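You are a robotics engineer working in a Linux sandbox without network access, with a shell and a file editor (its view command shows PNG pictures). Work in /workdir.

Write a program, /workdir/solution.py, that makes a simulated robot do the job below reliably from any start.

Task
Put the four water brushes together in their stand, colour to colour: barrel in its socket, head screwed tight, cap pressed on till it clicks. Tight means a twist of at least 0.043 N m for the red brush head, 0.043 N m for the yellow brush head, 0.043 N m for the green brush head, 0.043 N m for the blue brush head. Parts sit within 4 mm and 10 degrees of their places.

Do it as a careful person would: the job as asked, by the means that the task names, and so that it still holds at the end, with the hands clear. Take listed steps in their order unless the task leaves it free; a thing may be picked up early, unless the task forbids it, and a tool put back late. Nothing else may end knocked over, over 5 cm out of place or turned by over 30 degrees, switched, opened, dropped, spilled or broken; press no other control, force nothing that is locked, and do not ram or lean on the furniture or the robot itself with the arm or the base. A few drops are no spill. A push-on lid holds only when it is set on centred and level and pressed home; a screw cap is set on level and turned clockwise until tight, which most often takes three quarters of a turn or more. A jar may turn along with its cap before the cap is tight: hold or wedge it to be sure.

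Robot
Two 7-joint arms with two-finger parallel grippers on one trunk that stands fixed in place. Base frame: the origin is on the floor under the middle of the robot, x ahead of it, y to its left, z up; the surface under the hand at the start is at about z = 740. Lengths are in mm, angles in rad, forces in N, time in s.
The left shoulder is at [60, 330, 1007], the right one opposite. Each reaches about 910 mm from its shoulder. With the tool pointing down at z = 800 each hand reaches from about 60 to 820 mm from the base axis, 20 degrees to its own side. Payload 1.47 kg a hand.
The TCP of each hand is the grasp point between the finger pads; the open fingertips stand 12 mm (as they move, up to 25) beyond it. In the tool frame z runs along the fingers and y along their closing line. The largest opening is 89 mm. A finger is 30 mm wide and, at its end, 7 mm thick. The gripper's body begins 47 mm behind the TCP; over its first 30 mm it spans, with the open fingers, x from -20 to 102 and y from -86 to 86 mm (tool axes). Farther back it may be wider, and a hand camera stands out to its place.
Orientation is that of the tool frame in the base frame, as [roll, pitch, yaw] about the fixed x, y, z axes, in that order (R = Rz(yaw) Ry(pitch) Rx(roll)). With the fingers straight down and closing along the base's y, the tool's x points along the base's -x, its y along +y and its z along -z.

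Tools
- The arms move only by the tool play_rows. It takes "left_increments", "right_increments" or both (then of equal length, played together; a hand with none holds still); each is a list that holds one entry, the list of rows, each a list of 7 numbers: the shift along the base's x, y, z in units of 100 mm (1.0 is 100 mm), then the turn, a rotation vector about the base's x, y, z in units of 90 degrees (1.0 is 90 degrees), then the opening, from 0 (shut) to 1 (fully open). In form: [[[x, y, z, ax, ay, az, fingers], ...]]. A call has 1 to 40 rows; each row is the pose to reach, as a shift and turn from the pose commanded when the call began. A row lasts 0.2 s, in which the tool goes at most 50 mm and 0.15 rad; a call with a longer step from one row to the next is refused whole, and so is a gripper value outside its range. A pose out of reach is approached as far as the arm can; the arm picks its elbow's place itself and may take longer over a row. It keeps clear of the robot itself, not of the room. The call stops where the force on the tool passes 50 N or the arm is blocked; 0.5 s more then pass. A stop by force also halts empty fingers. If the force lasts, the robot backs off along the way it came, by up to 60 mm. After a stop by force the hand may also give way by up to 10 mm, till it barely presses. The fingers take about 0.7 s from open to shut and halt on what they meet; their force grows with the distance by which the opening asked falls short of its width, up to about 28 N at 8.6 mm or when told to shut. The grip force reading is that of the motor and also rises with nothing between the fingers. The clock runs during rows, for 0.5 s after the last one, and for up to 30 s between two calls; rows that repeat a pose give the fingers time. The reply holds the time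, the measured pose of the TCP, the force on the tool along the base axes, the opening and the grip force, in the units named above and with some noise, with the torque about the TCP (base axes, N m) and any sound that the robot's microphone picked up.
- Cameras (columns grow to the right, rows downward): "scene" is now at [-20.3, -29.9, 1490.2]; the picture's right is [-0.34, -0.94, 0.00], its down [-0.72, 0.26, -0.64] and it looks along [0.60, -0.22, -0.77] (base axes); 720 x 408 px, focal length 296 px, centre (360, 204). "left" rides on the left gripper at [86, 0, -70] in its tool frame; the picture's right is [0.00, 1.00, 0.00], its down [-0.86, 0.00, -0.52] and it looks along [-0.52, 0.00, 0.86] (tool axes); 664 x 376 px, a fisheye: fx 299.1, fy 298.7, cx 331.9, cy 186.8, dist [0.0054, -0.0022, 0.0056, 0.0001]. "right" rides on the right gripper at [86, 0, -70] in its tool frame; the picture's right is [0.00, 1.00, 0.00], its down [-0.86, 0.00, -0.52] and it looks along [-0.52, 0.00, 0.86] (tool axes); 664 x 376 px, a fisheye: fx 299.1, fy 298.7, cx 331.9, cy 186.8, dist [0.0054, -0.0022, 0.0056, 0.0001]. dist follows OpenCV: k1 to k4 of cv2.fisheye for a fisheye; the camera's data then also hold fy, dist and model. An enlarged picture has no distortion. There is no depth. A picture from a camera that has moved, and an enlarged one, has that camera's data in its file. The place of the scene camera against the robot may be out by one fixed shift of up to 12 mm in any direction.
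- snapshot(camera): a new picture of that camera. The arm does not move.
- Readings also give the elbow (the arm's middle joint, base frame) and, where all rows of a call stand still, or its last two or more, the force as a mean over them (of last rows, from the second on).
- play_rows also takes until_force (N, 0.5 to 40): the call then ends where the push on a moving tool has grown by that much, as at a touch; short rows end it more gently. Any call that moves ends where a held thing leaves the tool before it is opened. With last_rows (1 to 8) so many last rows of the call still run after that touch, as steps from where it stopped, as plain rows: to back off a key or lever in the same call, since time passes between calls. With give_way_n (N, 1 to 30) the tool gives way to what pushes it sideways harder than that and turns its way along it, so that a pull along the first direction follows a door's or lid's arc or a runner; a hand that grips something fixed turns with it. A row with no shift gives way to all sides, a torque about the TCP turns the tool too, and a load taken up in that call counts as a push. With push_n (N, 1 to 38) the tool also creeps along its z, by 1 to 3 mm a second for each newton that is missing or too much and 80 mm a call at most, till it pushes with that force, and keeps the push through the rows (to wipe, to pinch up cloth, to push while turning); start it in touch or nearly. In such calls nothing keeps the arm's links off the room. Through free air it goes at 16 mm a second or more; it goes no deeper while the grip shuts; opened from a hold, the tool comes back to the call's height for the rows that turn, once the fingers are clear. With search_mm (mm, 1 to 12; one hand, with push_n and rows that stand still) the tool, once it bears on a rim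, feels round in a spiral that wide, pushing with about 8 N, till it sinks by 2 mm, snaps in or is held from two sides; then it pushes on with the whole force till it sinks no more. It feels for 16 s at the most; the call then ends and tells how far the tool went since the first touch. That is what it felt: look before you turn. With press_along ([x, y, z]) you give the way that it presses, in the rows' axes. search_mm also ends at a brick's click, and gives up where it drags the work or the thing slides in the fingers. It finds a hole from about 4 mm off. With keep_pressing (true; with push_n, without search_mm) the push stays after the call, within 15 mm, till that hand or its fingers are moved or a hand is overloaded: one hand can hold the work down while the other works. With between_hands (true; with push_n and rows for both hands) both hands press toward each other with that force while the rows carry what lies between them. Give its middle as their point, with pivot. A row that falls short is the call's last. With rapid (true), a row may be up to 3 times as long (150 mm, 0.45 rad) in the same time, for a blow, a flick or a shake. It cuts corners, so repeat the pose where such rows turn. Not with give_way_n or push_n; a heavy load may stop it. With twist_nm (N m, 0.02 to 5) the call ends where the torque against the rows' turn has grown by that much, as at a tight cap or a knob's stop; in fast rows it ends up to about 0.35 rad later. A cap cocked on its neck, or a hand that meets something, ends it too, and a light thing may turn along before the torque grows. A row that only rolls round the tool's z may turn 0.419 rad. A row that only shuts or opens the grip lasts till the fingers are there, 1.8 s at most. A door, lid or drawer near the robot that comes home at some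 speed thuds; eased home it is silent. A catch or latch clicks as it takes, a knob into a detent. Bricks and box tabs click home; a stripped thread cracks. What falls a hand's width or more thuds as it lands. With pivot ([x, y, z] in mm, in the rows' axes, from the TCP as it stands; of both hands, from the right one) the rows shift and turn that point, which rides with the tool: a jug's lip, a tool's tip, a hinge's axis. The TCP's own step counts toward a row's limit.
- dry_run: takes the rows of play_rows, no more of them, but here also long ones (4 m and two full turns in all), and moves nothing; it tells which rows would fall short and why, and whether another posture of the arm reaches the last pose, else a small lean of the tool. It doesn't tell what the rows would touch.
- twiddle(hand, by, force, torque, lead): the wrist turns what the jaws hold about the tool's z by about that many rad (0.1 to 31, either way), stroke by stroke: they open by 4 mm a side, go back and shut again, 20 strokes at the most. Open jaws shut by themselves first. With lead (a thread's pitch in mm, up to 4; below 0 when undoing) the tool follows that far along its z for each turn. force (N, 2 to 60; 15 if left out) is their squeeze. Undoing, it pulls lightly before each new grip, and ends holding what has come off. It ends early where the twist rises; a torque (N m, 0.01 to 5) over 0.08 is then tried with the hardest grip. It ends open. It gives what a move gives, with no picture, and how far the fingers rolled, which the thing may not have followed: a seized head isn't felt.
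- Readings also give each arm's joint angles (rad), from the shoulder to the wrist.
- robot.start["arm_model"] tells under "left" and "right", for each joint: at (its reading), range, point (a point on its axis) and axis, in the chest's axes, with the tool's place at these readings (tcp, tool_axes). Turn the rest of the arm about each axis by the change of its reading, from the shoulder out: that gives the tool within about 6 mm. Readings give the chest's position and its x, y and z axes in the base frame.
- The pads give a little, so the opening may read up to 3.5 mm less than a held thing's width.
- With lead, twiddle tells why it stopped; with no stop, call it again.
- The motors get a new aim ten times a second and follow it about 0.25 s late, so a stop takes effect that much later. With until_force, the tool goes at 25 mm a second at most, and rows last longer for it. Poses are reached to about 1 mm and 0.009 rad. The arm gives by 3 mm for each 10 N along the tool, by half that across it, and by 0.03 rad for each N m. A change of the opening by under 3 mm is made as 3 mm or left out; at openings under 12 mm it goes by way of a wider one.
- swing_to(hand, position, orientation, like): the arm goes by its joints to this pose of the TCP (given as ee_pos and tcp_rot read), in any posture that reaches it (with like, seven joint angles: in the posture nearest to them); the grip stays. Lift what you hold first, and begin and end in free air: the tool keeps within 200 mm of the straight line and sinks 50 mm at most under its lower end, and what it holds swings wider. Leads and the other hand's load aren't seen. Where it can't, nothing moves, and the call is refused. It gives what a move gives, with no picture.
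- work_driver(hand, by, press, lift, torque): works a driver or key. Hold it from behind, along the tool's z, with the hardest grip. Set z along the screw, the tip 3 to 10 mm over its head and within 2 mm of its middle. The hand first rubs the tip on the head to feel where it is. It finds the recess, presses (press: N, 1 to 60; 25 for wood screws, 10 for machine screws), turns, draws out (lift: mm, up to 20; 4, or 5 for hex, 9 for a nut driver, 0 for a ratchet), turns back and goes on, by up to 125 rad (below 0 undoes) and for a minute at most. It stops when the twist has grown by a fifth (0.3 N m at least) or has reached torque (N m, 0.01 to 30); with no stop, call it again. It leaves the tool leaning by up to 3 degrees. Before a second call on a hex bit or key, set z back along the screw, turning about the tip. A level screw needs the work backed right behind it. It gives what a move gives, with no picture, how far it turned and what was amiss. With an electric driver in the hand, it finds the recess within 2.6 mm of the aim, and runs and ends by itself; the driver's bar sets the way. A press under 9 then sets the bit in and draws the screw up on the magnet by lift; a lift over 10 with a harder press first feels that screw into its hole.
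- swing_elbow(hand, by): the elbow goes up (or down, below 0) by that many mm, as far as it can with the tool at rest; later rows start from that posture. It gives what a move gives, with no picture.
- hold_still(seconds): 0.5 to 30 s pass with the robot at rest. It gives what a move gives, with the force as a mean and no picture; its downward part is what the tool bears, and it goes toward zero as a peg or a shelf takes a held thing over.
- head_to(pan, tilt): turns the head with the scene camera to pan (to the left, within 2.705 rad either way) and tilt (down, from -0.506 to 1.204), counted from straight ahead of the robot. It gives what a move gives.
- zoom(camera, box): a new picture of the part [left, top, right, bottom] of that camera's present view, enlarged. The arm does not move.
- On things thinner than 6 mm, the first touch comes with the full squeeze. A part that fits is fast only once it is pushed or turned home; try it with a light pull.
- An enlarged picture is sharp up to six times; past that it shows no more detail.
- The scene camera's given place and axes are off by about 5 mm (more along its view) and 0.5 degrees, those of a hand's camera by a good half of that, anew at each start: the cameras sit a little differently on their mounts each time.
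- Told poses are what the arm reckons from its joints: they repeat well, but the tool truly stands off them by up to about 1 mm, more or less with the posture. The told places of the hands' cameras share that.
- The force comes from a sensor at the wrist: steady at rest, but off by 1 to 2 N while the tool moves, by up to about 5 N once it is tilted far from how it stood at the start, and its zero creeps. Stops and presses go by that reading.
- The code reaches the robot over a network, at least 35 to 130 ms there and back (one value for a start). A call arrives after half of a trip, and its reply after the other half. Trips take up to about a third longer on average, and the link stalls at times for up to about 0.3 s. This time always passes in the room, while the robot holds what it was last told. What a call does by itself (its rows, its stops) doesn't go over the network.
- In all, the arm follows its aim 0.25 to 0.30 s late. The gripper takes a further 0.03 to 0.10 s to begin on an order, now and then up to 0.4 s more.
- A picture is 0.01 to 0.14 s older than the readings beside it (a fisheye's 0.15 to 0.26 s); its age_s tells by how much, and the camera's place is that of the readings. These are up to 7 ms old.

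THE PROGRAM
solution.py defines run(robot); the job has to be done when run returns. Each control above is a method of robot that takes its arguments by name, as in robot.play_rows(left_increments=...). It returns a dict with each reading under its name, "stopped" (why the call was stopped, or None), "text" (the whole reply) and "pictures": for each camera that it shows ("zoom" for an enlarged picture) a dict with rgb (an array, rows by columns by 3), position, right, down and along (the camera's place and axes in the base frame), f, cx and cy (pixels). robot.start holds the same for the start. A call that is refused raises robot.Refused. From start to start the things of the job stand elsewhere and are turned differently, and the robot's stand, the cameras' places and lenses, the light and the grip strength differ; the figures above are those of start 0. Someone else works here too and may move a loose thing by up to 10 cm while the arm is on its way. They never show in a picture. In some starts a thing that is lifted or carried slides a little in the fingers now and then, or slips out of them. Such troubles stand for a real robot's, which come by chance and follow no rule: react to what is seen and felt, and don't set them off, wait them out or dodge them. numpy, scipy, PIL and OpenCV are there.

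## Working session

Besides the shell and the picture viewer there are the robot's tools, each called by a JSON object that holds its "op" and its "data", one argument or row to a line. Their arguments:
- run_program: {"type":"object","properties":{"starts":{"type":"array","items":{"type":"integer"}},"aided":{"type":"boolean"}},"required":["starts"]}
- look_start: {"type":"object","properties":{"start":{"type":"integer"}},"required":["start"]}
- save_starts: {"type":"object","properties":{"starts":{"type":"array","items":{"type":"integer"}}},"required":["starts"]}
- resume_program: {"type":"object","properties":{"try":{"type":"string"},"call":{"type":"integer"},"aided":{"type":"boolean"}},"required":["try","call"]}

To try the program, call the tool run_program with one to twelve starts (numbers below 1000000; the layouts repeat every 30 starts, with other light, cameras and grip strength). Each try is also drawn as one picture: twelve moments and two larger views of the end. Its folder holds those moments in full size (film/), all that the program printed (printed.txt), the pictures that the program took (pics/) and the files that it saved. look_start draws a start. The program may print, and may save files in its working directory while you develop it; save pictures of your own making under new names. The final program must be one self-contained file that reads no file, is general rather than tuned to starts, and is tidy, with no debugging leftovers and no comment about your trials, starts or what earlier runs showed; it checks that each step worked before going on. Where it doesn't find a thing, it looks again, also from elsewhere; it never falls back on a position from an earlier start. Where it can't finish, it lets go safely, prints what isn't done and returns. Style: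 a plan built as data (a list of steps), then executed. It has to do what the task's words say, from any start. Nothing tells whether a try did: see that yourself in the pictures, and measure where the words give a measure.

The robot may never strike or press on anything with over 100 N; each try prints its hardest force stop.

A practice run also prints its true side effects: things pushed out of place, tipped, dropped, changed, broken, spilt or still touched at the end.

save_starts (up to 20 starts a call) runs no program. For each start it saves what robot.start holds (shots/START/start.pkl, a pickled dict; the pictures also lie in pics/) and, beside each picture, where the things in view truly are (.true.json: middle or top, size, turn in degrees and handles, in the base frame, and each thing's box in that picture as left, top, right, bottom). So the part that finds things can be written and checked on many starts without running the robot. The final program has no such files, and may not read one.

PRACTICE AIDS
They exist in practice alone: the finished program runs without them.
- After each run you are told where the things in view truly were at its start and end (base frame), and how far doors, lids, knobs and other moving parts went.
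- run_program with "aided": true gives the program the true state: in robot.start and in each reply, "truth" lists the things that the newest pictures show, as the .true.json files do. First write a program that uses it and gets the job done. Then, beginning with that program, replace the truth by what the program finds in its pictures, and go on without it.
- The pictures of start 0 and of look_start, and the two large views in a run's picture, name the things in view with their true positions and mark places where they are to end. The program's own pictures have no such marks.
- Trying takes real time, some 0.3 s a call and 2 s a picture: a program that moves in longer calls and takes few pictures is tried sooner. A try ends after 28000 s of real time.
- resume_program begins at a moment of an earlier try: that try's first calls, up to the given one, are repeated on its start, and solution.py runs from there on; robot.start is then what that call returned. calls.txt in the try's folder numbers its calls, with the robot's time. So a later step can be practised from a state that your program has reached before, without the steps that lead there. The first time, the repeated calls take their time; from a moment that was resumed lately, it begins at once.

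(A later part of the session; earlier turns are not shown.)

```bash
cd /workdir; cat src/a_math.py src/b_view.py
```

```text
"""Assemble four water brushes in their stand: barrels, then heads, then caps.

The hand cameras find the parts by colour and measure them by their outlines.
Every grasp, placing and arm path is checked against a model of the table built
from the same pictures.  Lengths are in mm, angles in rad, forces in N.
"""
import itertools
from collections import Counter, namedtuple

import cv2
import numpy as np
from numpy.linalg import inv
from scipy.spatial.transform import Rotation

X, Y, UP = np.eye(3)
TABLE = 740.0
COLOURS = ("red", "yellow", "green", "blue")


class Trouble(Exception):
    """A step did not work out; it may be tried again."""


# ------------------------------------------------------------------ geometry

def norm(v):
    return np.linalg.norm(v, axis=-1)


def unit(v):
    return v / (norm(v)[..., None] + 1e-12)


def heading(angle):
    return np.array([np.cos(angle), np.sin(angle), 0.0])


def pose(place=(0, 0, 0), axes=np.eye(3)):
    matrix = np.eye(4)
    matrix[:3, :3], matrix[:3, 3] = axes, place
    return matrix


def frame(z, x):
    """Right-handed axes with the given z, and x as near as it can be to the given x."""
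    z = unit(np.asarray(z, float))
    y = np.cross(z, x)
    y = unit(y if norm(y) > 1e-6 else np.cross(z, np.roll(x, 1)))
    return np.column_stack([np.cross(y, z), y, z])


def shifted(matrix, by):
    return pose(by) @ matrix


def apply(matrix, points):
    """Points of a frame (or of each in a stack of frames) in the frame around it."""
    points = np.asarray(points, float)
    place = matrix[..., :3, 3] if points.ndim == 1 else matrix[..., None, :3, 3]
    return points @ np.swapaxes(matrix[..., :3, :3], -1, -2) + place


def turn(vector):
    return Rotation.from_rotvec(vector).as_matrix()


def turn_between(start, end):
    return Rotation.from_matrix(end[..., :3, :3] @ np.swapaxes(start[..., :3, :3], -1, -2)).as_rotvec()


def sweep(poses):
    """Poses close together along the straight ways between the given ones."""
    steps = [poses[0]]
    for start, end in zip(poses, poses[1:]):
        shift, spin = end[:3, 3] - start[:3, 3], turn_between(start, end)
        shares = np.linspace(0, 1, 2 + int(max(norm(shift) / 6, norm(spin) / 0.06)))[1:]
        steps += [pose(start[:3, 3] + shift * share, turn(spin * share) @ start[:3, :3]) for share in shares]
    return np.array(steps)


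def spun(matrix, angle):
    return matrix @ pose(axes=about(2, angle))


def angle_between(a, b):
    return np.arccos(np.clip(np.sum(unit(a) * unit(b), axis=-1), -1, 1))


def about(axis, angle):
    """Rotation matrices about the x, y or z axis (0, 1, 2) for an array of angles."""
    i, j = (axis + 1) % 3, (axis + 2) % 3
    matrix = np.zeros(np.shape(angle) + (3, 3))
    matrix[..., axis, axis] = 1
    matrix[..., i, i] = matrix[..., j, j] = np.cos(angle)
    matrix[..., j, i] = np.sin(angle)
    matrix[..., i, j] = -np.sin(angle)
    return matrix


def roll_pitch_yaw(matrix):
    yaw = np.arctan2(matrix[1, 0], matrix[0, 0])
    rest = about(2, -yaw) @ matrix[:3, :3]
    return [float(np.arctan2(-rest[1, 2], rest[1, 1])), float(np.arctan2(-rest[2, 0], rest[0, 0])), float(yaw)]


Block = namedtuple("Block", "pose half radius")  # a box, grown all round by a radius


def block(within, middle, half, radius=0.0):
    return Block(within @ pose(middle), np.array(half, float), radius)


def summit(one):
    return one.pose[2, 3] + np.abs(one.pose[2, :3]) @ one.half + one.radius


def distance(points, blocks, far=45.0):
    """How far each point is from the nearest block (below 0 inside), up to `far`."""
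    flat = points.reshape(-1, 3)
    nearest = np.full(len(flat), far)
    low, high = flat.min(0), flat.max(0)
    for matrix, half, radius in blocks:
        middle, extent = matrix[:3, 3], np.abs(matrix[:3, :3]) @ half + radius + far
        if np.any(middle - extent > high) or np.any(middle + extent < low):
            continue
        near = np.flatnonzero(np.abs(flat[:, 2] - middle[2]) < extent[2])
        for axis in (1, 0):
            near = near[np.abs(flat[near, axis] - middle[axis]) < extent[axis]]
        beyond = np.abs((flat[near] - middle) @ matrix[:3, :3]) - half
        gap = norm(np.maximum(beyond, 0)) + np.minimum(beyond.max(1), 0) - radius
        nearest[near] = np.minimum(nearest[near], gap)
    return nearest.reshape(points.shape[:-1])


def hidden(points, eye, blocks):
    """Which points lie in a block or behind it."""
    covered = np.zeros(points.shape[:-1], bool)
    for matrix, half, radius in blocks:
        start, way = (eye - matrix[:3, 3]) @ matrix[:3, :3], (points - eye) @ matrix[:3, :3] + 1e-9
        enter, leave = 0.0, 1.0
        for axis in range(3):
            middle, spread = -start[axis] / way[..., axis], (half[axis] + radius) / np.abs(way[..., axis])
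            enter, leave = np.maximum(enter, middle - spread), np.minimum(leave, middle + spread)
        covered |= enter < leave
    return covered


def clearance(middles, radii, blocks):
    """Room round each ball, up to 40 mm; the balls run along the last axis but one."""
    room = np.empty(middles.shape[:-1])
    for group in (radii < 16, radii >= 16):
        if group.any():
            room[..., group] = distance(middles[..., group, :], blocks, radii[group].max() + 40) - radii[group]
    return np.minimum(room, 40)


def room_along(poses, balls, blocks):
    """The least room round balls (x, y, z, radius) that ride on a frame through some poses."""
    return clearance(apply(sweep(poses), balls[:, :3]), balls[:, 3], blocks).min()


# ---------------------------------------------------------------- kinematics

SHOULDER = {"left": np.array([60.0, 330.0, 1007.0]), "right": np.array([60.0, -330.0, 1007.0])}
SIGNS = {"left": np.array([-1.0, 1, -1, 1, -1, 1, -1]), "right": np.ones(7)}
LOW = np.array([-3.054, -2.024, -3.054, 0.42, -3.054, -1.658, -3.054])
HIGH = np.array([3.054, 2.059, 3.054, 3.159, 3.054, 3.106, 3.054])
REST = np.array([-0.25, -0.85, 0.25, 2.3, 0.0, 1.5, 0.0])
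LEVERS = np.array([600, 600, 400, 500, 280, 280, 110])
UPPER_ARM, FOREARM, WRIST = np.array([[52.5, 0, 293], [-77.5, 0, 342.5], [-76, 0, 247]])
FULL_OPENING = 88.8
CAMERA = pose([86, 0, -70], frame([-0.517, 0, 0.856], Y))

# Balls (x, y, z, radius) that cover links 2 to 6 of the right arm; the left is its mirror image.
LINK_BALLS = [np.array(balls, float) for balls in (
    [(0, 80, 0, 58), (0, 75, 65, 52), (0, 25, 130, 50), (0, 0, 190, 50)],
    [(-45, 0, -50, 50), (-45, 35, -30, 45), (0, 0, 0, 54), (0, -50, 0, 50)],
    [(0, -95, 0, 48), (-40, -100, 35, 40), (-77, -90, 75, 44), (-77, -45, 75, 46), (-77, 10, 55, 48),
     (-77, 0, 135, 46), (-77, 0, 185, 46)],
    [(0, -15, -120, 40), (0, -60, -65, 32), (0, -62, 0, 42)],
    [(0, -5, 0, 46), (0, 25, 0, 44), (-76, 0, -10, 46), (-76, 0, 45, 44), (-76, 0, 95, 44)])]
LINK_RADII = np.concatenate(LINK_BALLS)[:, 3] + 10


def fingertip(opening):
    """How far the fingertips stand beyond the TCP."""
    return np.sqrt(55 ** 2 - (opening / 2 - 8.9) ** 2) - 30


def hand_balls(opening):
    """Balls that cover the gripper and its camera, in the tool frame, with a little to spare."""
    tip, face = fingertip(opening), opening / 2
    side = [(x, face + 3.5, tip - 3.5, 4.2) for x in np.linspace(-12.5, 12.5, 6)]
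    side += [(x, face + 3.5, tip - back, 4.2) for x in (-12.5, 12.5) for back in (9, 15, 22, 30, 38)]
    side += [(x, face + 8.5, tip - back, 6.5) for x in (-3.5, 3.5) for back in (15, 24, 33)]
    knuckle = np.linspace([face + 11.5, tip - 46], [face * 0.75 + 49, tip - 77], 5)
    side += [(x, y, z, 10.5) for x in (-6, 6) for y, z in knuckle]
    side += [(x, y, -62, 18) for x in (-8, 16) for y in (14, 41)] + [(4, 30, -88, 31), (0, 14, -130, 44)]
    middle = [(-44, 0, -96, 23), (-44, 0, -114, 23), (94, 0, -86, 30), (93, 0, -72, 17), (58, 0, -105, 20)]
    return np.concatenate([side, np.array(side) * [1, -1, 1, 1], middle])


def links(side, q):
    """Axes and origins of links 2 to 6, and the tool's pose, for a stack of postures."""
    upper = about(2, q[:, 0]) @ about(1, q[:, 1])
    rolled = upper @ about(2, q[:, 2])
    fore = rolled @ about(1, q[:, 3])
    twisted = fore @ about(2, q[:, 4])
    hand = twisted @ about(1, q[:, 5])
    shoulder = np.tile(SHOULDER[side], (len(q), 1))
    elbow = shoulder + rolled @ UPPER_ARM
    wrist = elbow + fore @ FOREARM
    tool = np.tile(np.eye(4), (len(q), 1, 1))
    tool[:, :3, :3], tool[:, :3, 3] = hand @ about(2, q[:, 6] + np.pi), wrist + hand @ WRIST
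    return (upper, rolled, fore, twisted, hand), (shoulder, elbow, elbow, wrist, wrist), tool


def tool_pose(side, q):
    return links(side, np.atleast_2d(q))[2].reshape(q.shape[:-1] + (4, 4))


def arm_balls(side, q, in_hand=np.zeros((0, 4))):
    """Middles and radii of the balls on the links, then of those given in the tool frame."""
    axes, origins, tool = links(side, q)
    mirror = [1, SIGNS[side][0], 1]
    middles = [(balls[:, :3] * mirror) @ np.swapaxes(link, 1, 2) + origin[:, None]
               for balls, link, origin in zip(LINK_BALLS, axes, origins)]
    return np.concatenate(middles + [apply(tool, in_hand[:, :3])], 1), np.r_[LINK_RADII, in_hand[:, 3]]


def postures(side, target, count=90):
    """Postures that reach a tool pose, in closed form, for many angles of the last joint."""
    last = np.linspace(-2.8, 2.8, count)
    hand = target[:3, :3] @ about(2, -last - np.pi)
    to_wrist = target[:3, 3] - hand @ WRIST - SHOULDER[side]
    way, wrist_axis = unit(to_wrist), hand[:, :, 1]
    a, b = norm(UPPER_ARM), norm(FOREARM)
    found = []
    with np.errstate(invalid="ignore", divide="ignore"):
        bend = np.arccos((norm(to_wrist) ** 2 - a * a - b * b) / (2 * a * b)) + angle_between(UPPER_ARM, FOREARM)
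        in_arm = UPPER_ARM + about(1, bend) @ FOREARM
        slant = np.arctan2(in_arm[:, 0], in_arm[:, 2])
        along = np.sum(way * wrist_axis, 1)
        across = wrist_axis - along[:, None] * way
        swivel = np.arccos(-along / norm(across) / np.tan(bend - slant))[:, None]
        for branch, flip in itertools.product((1, -1), repeat=2):
            out = np.cos(swivel) * unit(across) + branch * np.sin(swivel) * np.cross(way, unit(across))
            y = np.cross(way, out)
            z = np.cos(slant)[:, None] * way - np.sin(slant)[:, None] * out
            x = np.cross(y, z)
            fore = np.stack([x, y, z], -1) @ about(1, bend)
            local = np.swapaxes(fore, 1, 2) @ hand
            twist = np.arctan2(-local[:, 0, 1], local[:, 1, 1])
            nod = np.arctan2(-local[:, 2, 0], local[:, 2, 2])
            found.append(np.column_stack([np.arctan2(flip * z[:, 1], flip * z[:, 0]), flip * np.arccos(z[:, 2]),
                                          np.arctan2(flip * y[:, 2], -flip * x[:, 2]), bend, twist, nod, last]))
    found = np.concatenate(found)
    return found[joint_room(found) > 0.16]


def joint_room(q):
    return np.minimum(q - LOW, HIGH - q).min(-1)


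def follow(side, q, target):
    """Where postures end when the tool goes straight to a near pose with least joint motion (nan if it can't)."""
    for _ in range(6):
        (upper, rolled, fore, twisted, hand), (shoulder, elbow, _, wrist, _), tool = links(side, np.nan_to_num(q))
        tcp = tool[:, :3, 3]
        axes = np.stack([np.tile(UP, (len(q), 1)), upper[..., 1], upper[..., 2], rolled[..., 1], fore[..., 2],
                         twisted[..., 1], hand[..., 2]], 1)
        arms = tcp[:, None] - np.stack([shoulder] * 3 + [elbow, wrist, wrist, tcp], 1)
        rates = np.concatenate([np.cross(axes, arms) / 300, axes], 2)
        error = np.column_stack([(target[:3, 3] - tcp) / 300, turn_between(tool, target)])
        step = (rates @ np.linalg.solve(np.swapaxes(rates, 1, 2) @ rates + 1e-4 * np.eye(6), error[..., None]))[..., 0]
        q = q + step / np.maximum(1, np.abs(step).max(1, keepdims=True) / 0.3)
    return np.where(norm(error)[:, None] < 0.004, q, np.nan)


def joint_line(start, end):
    return np.linspace(start, end, 2 + int(norm((end - start) * LEVERS) / 12))


# ------------------------------------------------------------------ pictures

WOOD = np.array([200.0, 173.0, 137.0])  # the table's colour after balancing


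def ramp(value, low, high):
    return np.clip((value - low) / (high - low), 0, 1)


def tints(rgb):
    """How much warmer (redder) and paler (bluer) than the table balanced colours are."""
    red, green, blue = np.moveaxis(rgb / WOOD + 0.02, -1, 0)
    return np.log(red / green), np.log(blue / green)


def likeness(rgb, look):
    """How much balanced colours look like a part's colour or a kind of surface, from 0 to 1."""
    red, green, blue = np.moveaxis(rgb, -1, 0) + 8
    if look == "red":
        return ramp(1 - (green + 1.5 * np.abs(green - blue)) / red, 0.1, 0.36)
    if look == "yellow":
        return ramp(1 - blue / green, 0.3, 0.55) * ramp(green / red, 0.62, 0.72) * ramp(green / red, 1.2, 1.05)
    if look == "green":
        return ramp(1 - np.maximum(red, blue) / green, 0.03, 0.3)
    if look == "blue":
        return ramp(1 - np.maximum(red, green) / blue, 0.12, 0.45)
    if look == "dark":
        return ramp(rgb.max(-1), 115, 60)
    warm, pale = tints(rgb)
    if look == "white":
        return ramp(pale, 0.04, 0.16) * ramp(pale, 0.5, 0.38) * ramp(np.abs(warm + 0.1), 0.2, 0.12) * ramp(red, 50, 70)
    if look == "board":
        return ramp(warm, 0.05, 0.13) * ramp(warm, 0.5, 0.4) * ramp(np.abs(pale + 0.08), 0.3, 0.2) * ramp(red, 45, 60)
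    return ramp(np.abs(warm), 0.1, 0.06) * ramp(pale, 0.09, 0.05) * ramp(pale, -0.2, -0.14) * ramp(red, 55, 75)


class View:
    """A picture with its camera's place and lens."""

    def __init__(self, picture, gains=1.0, offset=(0, 0, 0), screens=()):
        self.rgb, self.gains = cv2.GaussianBlur(picture["rgb"], (0, 0), 0.6), gains
        self.screens = list(screens)  # blocks that stand in the view
        self.axes = frame(picture["along"], picture["right"])
        self.eye = picture["position"] + self.axes @ offset
        self.focal = np.array([picture["f"], picture.get("fy", picture["f"])])
        self.centre = np.array([picture["cx"], picture["cy"]]) - 0.5
        self.bend = picture["dist"] if picture.get("model") == "fisheye" else None

    def pixels(self, points):
        """Columns and rows of points; far outside the picture for those that the lens can't see."""
        local = (points - self.eye) @ self.axes
        aside, ahead = np.hypot(local[..., 0], local[..., 1]) + 1e-9, local[..., 2]
        angle = np.arctan2(aside, ahead)
        if self.bend is None:
            radius = aside / np.maximum(ahead, 1e-3)
        else:
            radius = angle * np.polyval([*self.bend[::-1], 1], angle ** 2)
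        pixels = self.centre + self.focal * local[..., :2] * (radius / aside)[..., None]
        return np.where(angle[..., None] < 1.05, pixels, -1e3)

    def shows(self, points, screens=()):
        pixels = self.pixels(points)
        inside = np.all((pixels > 2) & (pixels < np.array(self.rgb.shape[1::-1]) - 3), -1)
        inside[inside] = ~hidden(points[inside], self.eye, [*self.screens, *screens])
        return inside

    def colours(self, points):
        """Balanced colours seen at points (at least a row of them); black outside the picture."""
        pixels = self.pixels(points).astype(np.float32)
        seen = cv2.remap(self.rgb, pixels.reshape(-1, *pixels.shape[-2:]), None, cv2.INTER_LINEAR)
        return (seen * np.float32(self.gains)).reshape(points.shape)

    def grain(self, point):
        """The size of a pixel at a point."""
        return norm(point - self.eye) / self.focal[0]


def grid(xs, ys, z):
    return np.stack(np.meshgrid(xs, ys, [z], indexing="ij"), -1)[:, :, 0].astype(float)


def colour_gains(view):
    """Gains that give the bare table its standard colour; most of what lies before the robot is table."""
    points = grid(np.arange(280, 680, 5), np.arange(-470, 120, 5), TABLE)
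    seen = view.colours(points)[view.shows(points)]
    seen = seen[seen.max(1) > 0.6 * np.median(seen.max(1))] + 1
    ratios = np.log(seen / seen[:, 1:2])
    usual = np.median(ratios, 0)
    for width in (0.15, 0.08, 0.05):
        like = norm(ratios - usual) < width
        usual = np.median(ratios[like], 0)
    return WOOD / np.exp(usual) / np.percentile(seen[like, 1], 65)


def side_wall(view):
    """Where the table ends on the robot's right: the wall there is paler than the wood."""
    ys = np.arange(-380.0, -780.0, -1.0)
    colours = view.colours(grid(np.arange(300, 700, 3), ys, TABLE))
    pale = np.ma.median(np.ma.masked_where(colours.max(-1) < 50, tints(colours)[1]), 0).filled(0)
    steps = np.convolve(pale, np.r_[np.ones(30), -np.ones(30)] / 30, "valid")
    return ys[np.argmax(steps) + 30] if steps.max() > 0.04 else ys[-1]
```

```bash
cd /workdir; cat src/c_fit.py src/d_bench.py
```

```text
# ------------------------------------------------------------------ outlines

Piece = namedtuple("Piece", "look corners")  # a convex solid of one look; with no look it only hides edges
Fit = namedtuple("Fit", "pose agreement seen")  # shares of the outline that match, and that are in view


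def solid(*sections):
    """Corners of a solid along z from its sections: (z, radius, straight half length in x, the same in y)."""
    around = np.array([heading(angle) for angle in np.radians(np.arange(3.75, 360, 7.5))])
    return np.concatenate([around * radius + np.sign(around) * [*(straight or (0, 0)), 0] + z * UP
                           for z, radius, *straight in sections])


def outline(corners, eye, count):
    """Points spread along the outline of a convex solid as an eye sees it, and their outward normals."""
    local = (corners - eye) @ frame(corners.mean(0) - eye, X)
    flat = local[:, :2] / local[:, 2:]
    ring = cv2.convexHull(flat.astype(np.float32) * 1000, returnPoints=False)[:, 0]
    ring = np.r_[ring, ring[0]]
    along = np.r_[0, np.cumsum(norm(np.diff(flat[ring], axis=0)) + 1e-12)]
    places = np.interp((np.arange(count) + 0.5) / count * along[-1], along, np.arange(len(ring)))
    edge = places.astype(int)
    start, way = corners[ring[edge]], corners[ring[edge + 1]] - corners[ring[edge]]
    points = start + way * (places - edge)[:, None]
    return points, unit(np.cross(way, points - eye))


def edges(view, look, points, normals, reach):
    """How far along each normal the look ends, and whether it clearly does so within reach."""
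    grain = view.grain(points[0])
    reach = max(reach, 2.5 * grain)
    step, wide = max(grain * 0.7, reach / 12), 5
    count = int(reach / step) + wide
    colours = view.colours(points[:, None] + normals[:, None] * (np.arange(-count, count) + 0.5)[:, None] * step)
    sums = np.pad(np.cumsum(likeness(colours, look), 1), ((0, 0), (1, 0)))
    falls = (2 * sums[:, wide:-wide] - sums[:, :-2 * wide] - sums[:, 2 * wide:]) / wide
    start = np.argmax(falls - np.linspace(-0.3, 0.3, falls.shape[1]) ** 2, 1)
    window = np.take_along_axis(colours, (start[:, None] + np.arange(2 * wide))[..., None], 1)
    inner, outer = window[:, :2].mean(1), window[:, -2:].mean(1)
    change = outer - inner
    if look in COLOURS:  # shading on the part must not count
        change -= 0.9 * unit(inner) * np.sum(change * unit(inner), 1, keepdims=True)
    whole = np.sum(change * (outer - inner), 1, keepdims=True) + 1
    share = np.einsum("nkc,nc->nk", outer[:, None] - window, change) / whole
    return (start - count + np.clip(share, 0, 1).sum(1)) * step, falls[np.arange(len(points)), start] > 0.4


def misses(pieces, matrix, view, reach, screens):
    """For each point of a shape's outlines: place, normal, way to the edge, trust in that, and whether it shows."""
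    table = []
    for look, corners in (piece for piece in pieces if piece.look):
        points, normals = outline(apply(matrix, corners), view.eye, int(np.ptp(corners, axis=0).max() * 1.2) + 16)
        shown = view.shows(points + normals * 1.5, screens)
        for other in pieces:
            if other.corners is not corners:
                shown &= ~within_outline(points + normals * 0.7, apply(matrix, other.corners), view.eye)
        offsets, found = edges(view, look, points, normals, reach)
        table.append((points, normals, offsets, (found & shown) * (0.4 if look == "white" else 1.0), shown))
    return [np.concatenate(column) for column in zip(*table)]


def fit(pieces, start, views, slack, reach=5.0, screens=(), doubt=0.7, pivot=None):
    """Move a shape till its outlines lie on the edges in the views.

    `slack` tells how far it may shift along, and turn about, the axes that it starts with, at its middle or a pivot;
    `doubt` how far the view of it may be shifted in each picture.  All edges may also lie a little in or out.
    """
    matrix, axes = start, start[:3, :3]
    if pivot is None:
        pivot = np.concatenate([piece.corners for piece in pieces if piece.look]).mean(0)
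    stiffness = 1 / np.square([*slack, *np.repeat(doubt * np.ones(len(views)), 2), 0.1])
    moved = np.zeros(len(stiffness))
    for reach in np.maximum(reach * np.array([1, 0.8, 0.5, 0.3, 0.2, 0.1]), 0.9):
        middle, table = apply(matrix, pivot), []
        for index, view in enumerate(views):
            sideways, own = frame(middle - view.eye, X)[:, :2], slice(6 + 2 * index, 8 + 2 * index)
            seen_at = shifted(matrix, sideways @ moved[own])
            points, normals, offsets, trust, shown = misses(pieces, seen_at, view, reach, screens)
            rates = np.zeros((len(points), len(moved)))
            rates[:, :3], rates[:, 3:6] = normals @ axes, np.cross(points - middle, normals) @ axes
            rates[:, own], rates[:, -1] = normals @ sideways, 1
            table.append((rates, offsets - moved[-1], trust, shown, view.grain(points)))
        rates, offsets, trust, shown, grain = map(np.concatenate, zip(*table))
        left = offsets
        for spread in np.maximum(reach * np.array([[1], [0.5], [0.3], [0.2]]), 0.6 * grain):
            weighted = rates.T * trust / (1 + (left / spread) ** 2) ** 2 / (0.5 + grain) ** 2
            change = np.linalg.solve(weighted @ rates + np.diag(stiffness), weighted @ offsets - stiffness * moved)
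            left = offsets - rates @ change
        moved += change
        matrix = pose(middle + axes @ change[:3], turn(axes @ change[3:6])) @ pose(-middle) @ matrix
    matched = np.sum((trust > 0) * np.exp(-(left / (0.3 + grain)) ** 2))
    return Fit(matrix, matched / max(shown.sum(), 20), shown.mean())


def best_fit(fits):
    return max(fits, key=lambda found: found.agreement * found.seen ** 0.5)


def within_outline(points, corners, eye):
    """Which points an eye sees in line with a convex solid."""
    _, normals = outline(corners, eye, 24)
    return ((points - eye) @ normals.T).max(1) < 0


def finger_pieces(opening):
    """The ends of both fingers in the tool frame: a pad on a slightly larger plate."""
    flat = pose([0, 0, fingertip(opening) - 18], frame(-Y, X))
    layers = (0.55, 11.5, 13.9), (3.05, 12.4, 14.6), (7.35, 12.4, 14.6)
    return [Piece("dark", apply(flat, solid(*((side * (opening / 2 + out), 3.4, x, y) for out, x, y in layers))))
            for side in (1, -1)]


class Vote:
    """How far several views agree that each cell of a box has a given look."""

    def __init__(self, views, low, high, step, screens=()):
        self.low, self.step = np.array(low, float), step
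        self.cells = np.stack(np.meshgrid(*(np.arange(a, b + 0.1, step) for a, b in zip(low, high)), indexing="ij"), -1)
        sheet = self.cells.reshape(len(self.cells), -1, 3)
        shown = np.array([view.shows(sheet, screens) for view in views])
        self.colours = np.concatenate([view.colours(sheet)[mask] for view, mask in zip(views, shown)])
        self.shown = shown.reshape((-1,) + self.cells.shape[:-1])
        self.votes = {}

    def each(self, look):
        votes = np.zeros(self.shown.shape, np.float32)
        votes[self.shown] = likeness(self.colours, look)
        return votes

    def of(self, look):
        if look not in self.votes:
            self.votes[look] = self.each(look).sum(0) / np.maximum(self.shown.sum(0), 1.25)
        return self.votes[look]

    def ranked(self, centres, axes, probes, least):
        """Unlike poses, the best first, at which the probes (look, weight, points) meet their looks."""
        centres = centres[::1 + len(centres) // 4000]
        score = np.zeros((len(centres), len(axes)))
        shape = np.array(self.cells.shape[:-1])
        base = np.round((centres - self.low) / self.step).astype(int)
        for look, weight, points in probes:
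            votes = self.of(look)
            for point in points:
                index = base[:, None] + np.round(axes @ point / self.step).astype(int)
                index = np.ravel_multi_index(np.moveaxis(index, -1, 0), shape, "clip")
                score += votes.flat[index] * weight / len(points)
        score -= 0.15 * (np.abs(axes[:, 2, 2]) - np.abs(axes[:, 2, 2]).min())  # things rather lie than stand
        while score.size and score.max() > least:
            centre, way = np.unravel_index(np.argmax(score), score.shape)
            yield pose(centres[centre], axes[way])
            alike = np.sum(axes * axes[way], (1, 2)) > 2.4
            score[np.ix_(norm(centres - centres[centre]) < 12, alike)] = -np.inf


# --------------------------------------------------------------------- parts

Kind = namedtuple("Kind", [
    "body", "white",  # sections of the coloured and of the white solid
    "rods",  # (from, to, radius, spread in x) that cover the part
    "handle", "leans",  # where along it, and at which slants in degrees, it is held for mounting
    "mouth", "caught", "rest", "seat"])  # its base over the table as it enters, once safely in, set down, and fast
KINDS = {
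    "barrel": Kind(body=[(0, 3.5, 3.9, 0.8), (4, 6, 3.9, 0.8), (92, 6, 3.9, 0.8), (96, 4.4, 3.9, 0.8)],
                   white=[(96, 3.9), (102.7, 3.9)], rods=[(2, 94, 7, 3), (94, 103, 4.3, 0)],
                   handle=(82, 86, 72), leans=(35, 45, 25, 55), mouth=40, caught=27, rest=8, seat=8),
    "head": Kind(body=[(0, 8.3), (2, 8.75), (14.2, 8.75), (15.8, 8.2)], white=[(15.8, 4.95), (24, 4.95), (33.8, 2.7)],
                 rods=[(0, 16, 8.6, 0), (16, 30, 5, 0), (30, 49, 2.7, 0)],
                 handle=(10, 12, 14), leans=(45, 38, 53, 65), mouth=111, caught=108.7, rest=107.7, seat=104),
    "cap": Kind(body=[(0, 7.3), (41.9, 7.3), (43.8, 4.8)], white=[], rods=[(0, 44, 7.5, 0)],
                handle=(28, 20, 36), leans=(35, 45, 25, 15, 55), mouth=153, caught=130, rest=120.5, seat=119)}
LYING = np.array([frame(way, np.cross(way, UP)) for rise in np.radians([0, 20, -20, 45, -45, 85, -85])
                  for angle in np.linspace(0, 2 * np.pi, int(35 * np.cos(rise) ** 3) + 1, endpoint=False)
                  for way in [heading(angle) * np.cos(rise) + UP * np.sin(rise)]])


class Part:
    """A barrel, head or cap.  Its z runs from the end that goes down in the finished brush."""

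    def __init__(self, colour, kind):
        self.colour, self.kind = colour, kind
        body, white, self.rods, self.handle, self.leans, self.mouth, self.caught, self.rest, self.seat = KINDS[kind]
        self.pieces = [Piece(colour, solid(*body))] + ([Piece("white", solid(*white))] if white else [])
        self.coloured = self.pieces[:1] + [Piece(None, corners) for _, corners in self.pieces[1:]]  # for pale grounds
        self.length, self.width = body[-1][0], 2 * sum(self.rods[0][2:])  # of the coloured body
        self.height = self.rods[-1][1]
        self.pose = None  # None while it is held, or its place isn't known
        self.mounted = self.clicked = self.fast = False
        self.missed = False  # it was left in the stand, but not seen there at the last look
        self.fumbles = 0  # failed tries at taking it where it lies

    def __str__(self):
        return f"{self.colour} {self.kind}"

    def middle(self):
        return apply(self.pose, UP * self.length / 2)

    def blocks(self, matrix):
        return [block(matrix, UP * (low + high) / 2, [spread, 0, (high - low - radius) / 2], radius)
                for low, high, radius, spread in self.rods]

    def balls(self, matrix):
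        return np.array([(*apply(matrix, UP * z), radius + spread) for low, high, radius, spread in self.rods
                         for z in np.linspace(low + radius, high - radius / 2, 1 + int((high - low) / radius))])

    def reversed(self, matrix):
        return matrix @ pose(UP * self.length, about(0, np.pi))

    def fit(self, start, views, screens, doubt=0.7):
        """The better fit of the part lying at a pose this way round or the other."""
        fits = [fit(self.pieces, way, views, (6, 6, 6, 0.3, 0.3, 0.01), 5.0, screens, doubt)
                for way in (start, self.reversed(start))]
        merits = [found.agreement + 0.3 * self.whiteness(found.pose, views, screens) for found in fits]
        return fits[int(merits[1] > merits[0] + 0.02)]

    def whiteness(self, matrix, views, screens):
        """Above 0 if the views show white where a pose puts the white end, below 0 if they show something else."""
        votes = []
        for (_, corners), view in itertools.product(self.pieces[1:], views):
            points = apply(matrix, (corners[::8] + corners.mean(0)) / 2)
            shown = view.shows(points, [*screens, self.blocks(matrix)[0]])
            votes += [*(likeness(view.colours(points), "white") - 0.4)[shown]]
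        return sum(votes) / max(len(votes), 12)

    def search(self, views, vote, screens):
        """The best fit of the part wherever it could fill the cells of its colour; None if there are none."""
        half = self.length / 2
        inside = [4.5 * side + UP * z for side in (X, Y, -X, -Y) for z in np.linspace(3 - half, half - 3, 4)]
        beyond = np.outer([-half - 9, -half - 5, half + 5, half + 9], UP)
        probes = [(self.colour, 1, inside), (self.colour, -0.5, beyond)]
        probes += [("white", 0.3, np.outer(np.linspace(half + 3, corners[-1, 2] - half - 3, 3), UP))
                   for _, corners in self.pieces[1:]]
        centres = vote.cells[vote.of(self.colour) > 0.6]
        centres = centres[distance(centres, screens) > 4.5] if len(centres) else centres
        fits = []
        for guess in itertools.islice(vote.ranked(centres, LYING, probes, 0.45), 14):
            found = self.fit(guess @ pose(-UP * half), views, screens)
            fits += [found] if distance(apply(found.pose, UP * half), screens) > 2.5 else []
            if len(fits) >= 4 and best_fit(fits).agreement > 0.65:
                break
        return best_fit(fits + [self.fit(lying(best_fit(fits).pose), views, screens)]) if fits else None


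# --------------------------------------------------------------------- bench

STAND_TOP, BOARD_TOP = TABLE + 40, TABLE + 8
SOCKETS = {colour: np.array([along, 6.2, 0]) for colour, along in zip(COLOURS, (-84, -28, 28, 84))}
DOTS = [Piece(colour, solid((0, 8.4)) + socket - 26 * Y) for colour, socket in SOCKETS.items()]
LEVEL = (8, 8, 1, 0.003, 0.003, 0.1)  # slack for things that stand flat
MAP_LOW, MAP_HIGH = (180, -700), (1000, 400)


def over_socket(part, height):
    """The point of the stand's frame at a height in line with a part's socket."""
    return SOCKETS[part.colour] + UP * (height - STAND_TOP)


def lying(matrix):
    """The same place of a part, with its y turned as far down as it goes."""
    return pose(matrix[:3, 3], frame(matrix[:3, 2], np.cross(matrix[:3, 2], UP) + 1e-9))


def rim(half, inset):
    """Points round a rectangle, a little inside it."""
    a, b = np.array(half) - inset
    return np.array([(x, y, 0) for x in np.linspace(-a, a, 8) for y in (-b, b)]
                    + [(x, y, 0) for x in (-a, a) for y in np.linspace(-b, b, 5)[1:-1]])


def yaws(low, high, step):
    return about(2, np.radians(np.arange(low, high, step)))


def levelled(matrix, height):
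    return pose([*matrix[:2, 3], height], frame(UP, matrix[:3, 0]))


def layer(views, height, step, screens=()):
    return Vote(views, [*MAP_LOW, height], [*MAP_HIGH, height], step, screens)


class Bench:
    """What stands on the table and round it."""

    def __init__(self, wall):
        self.wall, here = wall, np.eye(4)
        self.table = block(here, [700, 0, TABLE - 300], [620, 900, 300])
        self.trunk = [block(here, [-80, 0, 900], [0, 0, 650], 70)]
        self.trunk += [block(here, [x, y, 700], [0, 0, 170], 62) for x, y, _ in SHOULDER.values()]
        self.unseen = [block(here, [600, 0, TABLE], [400, 900, 170]), block(here, [1050, 0, TABLE], [180, 900, 280])]
        self.boards, self.cards, self.clutter = [], [], []
        self.stand = None  # the pose of the middle of its top
        self.bare = np.zeros((0, 3))  # places with free table all round
        self.parts = {(colour, kind): Part(colour, kind) for kind in KINDS for colour in COLOURS}

    def stand_blocks(self):
        return [] if self.stand is None else [block(self.stand, -20 * UP, [115, 36, 20])]

    def supports(self):
        return [self.table, *self.boards, *self.stand_blocks()]

    def loose(self):
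        return [part for part in self.parts.values() if not part.mounted and part.pose is not None]

    def part_blocks(self, *without):
        return [one for part in self.parts.values() if part.pose is not None and part not in without
                for one in part.blocks(part.pose)]

    def blocks(self, *without):
        wall = block(np.eye(4), [400, self.wall - 500, 1000], [1500, 500, 1000])
        fixed = [wall, *self.trunk, *self.unseen, *self.cards, *self.clutter, *self.supports()]
        return fixed + self.part_blocks(*without)

    def screens(self, *without):
        return self.cards + self.stand_blocks() + self.part_blocks(*without)

    def seat(self, part):
        """The part's pose in the finished brush: on the part under it as last measured, else on the stand."""
        seat, under = self.stand @ pose(over_socket(part, TABLE + part.seat)), self.under(part)
        if under and under.mounted:
            seat[:3, 3] = apply(under.pose, UP * (part.rest - under.seat)) + UP * (part.seat - part.rest)
        return seat

    def landmarks(self):
        """The stand's dots and what shows of the parts in it, as pieces in its frame."""
        standing = [(part.colour, part.pieces[0].corners + over_socket(part, part.pose[2, 3]))
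                    for part in self.parts.values() if part.mounted]
        return DOTS + [Piece(colour, np.maximum(corners, [-np.inf, -np.inf, 0])) for colour, corners in standing]

    def brush(self, part):
        return [other for other in self.parts.values() if other.colour == part.colour]

    def under(self, part):
        """The part that this one goes onto; None for a barrel."""
        return self.parts.get((part.colour, {"head": "barrel", "cap": "head"}.get(part.kind)))

    def move_stand(self, stand):
        self.stand = levelled(stand, STAND_TOP)
        for part in self.parts.values():
            if part.mounted:
                part.pose = self.stand @ pose(over_socket(part, part.pose[2, 3]))

    def settled(self, part, matrix):
        """A measured pose, raised or lowered a little so that the part rests on what is under it."""
        rings = part.pieces[0].corners.reshape(-1, 48, 3)
        skin = np.concatenate([np.linspace(rings[:-1], rings[1:], 20).reshape(-1, 3), [UP * part.height]])
        gap = distance(apply(matrix, skin), self.supports()).min() - 0.15
        return shifted(matrix, -UP * gap) if abs(gap) < 5 else matrix

    # Mapping from pictures taken high above the table

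    def map(self, views, held=()):
        self.find_stand(views)
        self.find_boards(views)
        floor = layer(views, TABLE, 2.0, self.stand_blocks())
        self.find_wall(floor)
        self.find_cards(views, floor)
        self.find_parts(views, held)
        self.find_clutter(floor)
        self.unseen = []

    def find_stand(self, views):
        vote, first = layer(views, STAND_TOP, 3.0), DOTS[0].corners.mean(0)
        probes = [(look, 0.25, corners[::12] * 0.4 + corners.mean(0) * 0.6 - first) for look, corners in DOTS]
        probes += [("white", 0.5, rim((115, 36), 6) - first)]
        guesses = vote.ranked(vote.cells[vote.of(DOTS[0].look) > 0.2], yaws(0, 360, 1.5), probes, 0.6)
        for guess in itertools.islice(guesses, 3):
            found = fit(DOTS, guess @ pose(-first), views, LEVEL)
            if found.agreement > 0.35:
                return self.move_stand(found.pose)
        raise Trouble("the stand is not to be seen")

    def find_boards(self, views):
        """The long board has a row of pegs, the barrels' board two rails."""
        vote, screens = layer(views, BOARD_TOP, 4.0, self.stand_blocks()), self.stand_blocks()
        pegs = [([x, 0, 0], [0.7, 0.7, 7.5], 3) for x in np.linspace(-164.5, 164.5, 8)]
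        rails = [([0, y, 0], [96, 4, 9], 0) for y in (-26, 26)]
        self.boards = []
        for half, fittings in ((195, 35), pegs), ((110, 65), rails):
            vote.of("board")[distance(vote.cells, self.boards) < 6] = 0
            share = cv2.blur(vote.of("board")[:, :, 0], (half[1] // 2 + 1,) * 2)
            probes = [("board", 1, rim(half, 7)), ("board", -1, rim(half, -7)), ("board", 0.3, rim(half, 20))]
            guesses = vote.ranked(vote.cells[:, :, 0][share > 0.55 * share.max()], yaws(0, 180, 2), probes, 0.5)
            shape = [Piece("board", solid((-6, 0.1, *half), (0, 0.1, *half)))]
            fits = [fit(shape, guess, views, LEVEL, 8.0, screens) for guess in itertools.islice(guesses, 3)]
            if fits and best_fit(fits).agreement > 0.35:
                top = levelled(best_fit(fits).pose, BOARD_TOP)
                self.boards += [block(top, -10 * UP, [*half, 10])] + [block(top, *fitting) for fitting in fittings]

    def find_wall(self, floor):
        """The wall rises just behind the table's edge."""
        ys, wood = floor.cells[0, :, 0, 1], np.median(floor.of("table")[70:270, :, 0], 0)
        steps = np.convolve(wood, np.r_[np.ones(8), -np.ones(8)] / 8, "same") * (np.abs(ys - self.wall) < 25)
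        if steps.max() > 0.3:
            self.wall = ys[np.argmax(steps)] - 2

    def find_cards(self, views, floor):
        """The instruction cards lean back from a foot edge that faces the robot."""
        across = np.linspace(-200, 200, 21)
        probes = [("white", 1, [(x, y, 0) for x in (2, 6, 14) for y in across]),
                  ("table", 1, [(x, y, 0) for x in (-4, -10) for y in across]),
                  ("table", 0.2, [(12, y, 0) for y in (-228, -216, 216, 228)])]
        edge = floor.cells[(floor.of("white") > 0.4) & (np.roll(floor.of("table"), 3, 0) > 0.4)]
        face = [Piece(look, solid((low, 0.1, 0, half), (high, 0.1, 0, half)))
                for look, low, high, half in (("white", 0, 30, 213), (None, 20, 320, 230))]
        lean = pose(4 * UP, about(1, np.radians(35)))
        face = [Piece(look, apply(lean, corners)) for look, corners in face]
        self.cards = []
        for _ in range(2):
            for guess in itertools.islice(floor.ranked(edge, yaws(-10, 10, 0.5), probes, 0.9), 1):
                foot = levelled(fit(face, guess, views, (8, 8, 0.1, 0.001, 0.001, 0.03), 8.0).pose, TABLE)
                self.cards.append(block(foot @ lean, [59, 0, 165], [60, 218, 168]))
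                edge = edge[np.abs(edge[:, 1] - foot[1, 3]) > 400]

    def find_parts(self, views, held):
        wanted = [part for part in self.parts.values() if (part.missed or not part.mounted) and part not in held]
        for part in self.loose():
            part.pose = None
        screens = self.stand_blocks() + self.part_blocks()
        vote = Vote(views, [*MAP_LOW, TABLE + 4], [*MAP_HIGH, TABLE + 56], 4.0, screens)
        for part in sorted(wanted, key=lambda part: -part.length):
            found = part.search(views, vote, self.screens())
            if found and found.agreement > (0.55 if part.mounted else 0.4):
                part.pose = self.settled(part, found.pose)
                part.mounted = part.clicked = part.fast = part.missed = False

    def find_clutter(self, floor):
        """Box in whatever else hides the table, and note where the table is bare."""
        cells, table = floor.cells[:, :, 0], floor.of("table")[:, :, 0]
        known = hidden(cells, np.array([400, 0, 5000]), self.cards + self.boards) | (cells[..., 1] < self.wall + 15)
        for card in self.cards:
            known |= apply(inv(card.pose), cells)[..., 0] > -55
        known |= distance(cells + 6 * UP, self.boards + self.screens()) < 14
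        other = (table < 0.35) & ~known & (floor.shown.sum(0)[:, :, 0] > 1) & (cells[..., 0] > 300)
        other = cv2.morphologyEx(other.astype(np.uint8), cv2.MORPH_OPEN, np.ones((5, 5)))
        count, labels = cv2.connectedComponents(cv2.morphologyEx(other, cv2.MORPH_CLOSE, np.ones((9, 9))))
        self.clutter = []
        for patch in (labels == label for label in range(1, count)):
            middle, size, angle = cv2.minAreaRect(cells[patch][:, :2].astype(np.float32))
            height = 24 if floor.of("board")[:, :, 0][patch].mean() > 0.5 else 55
            self.clutter.append(block(pose([*middle, TABLE], about(2, np.radians(angle))), 0 * UP,
                                      [size[0] / 2 + 2, size[1] / 2 + 2, height]))
        wood = (floor.each("table").max(0)[:, :, 0] > 0.4).astype(np.uint8)
        wood = cv2.morphologyEx(wood, cv2.MORPH_CLOSE, np.ones((25, 25)))
        inland = cv2.erode(wood, np.ones((65, 65)), borderValue=0) > 0
        self.bare = cells[::10, ::10][inland[::10, ::10]]
```

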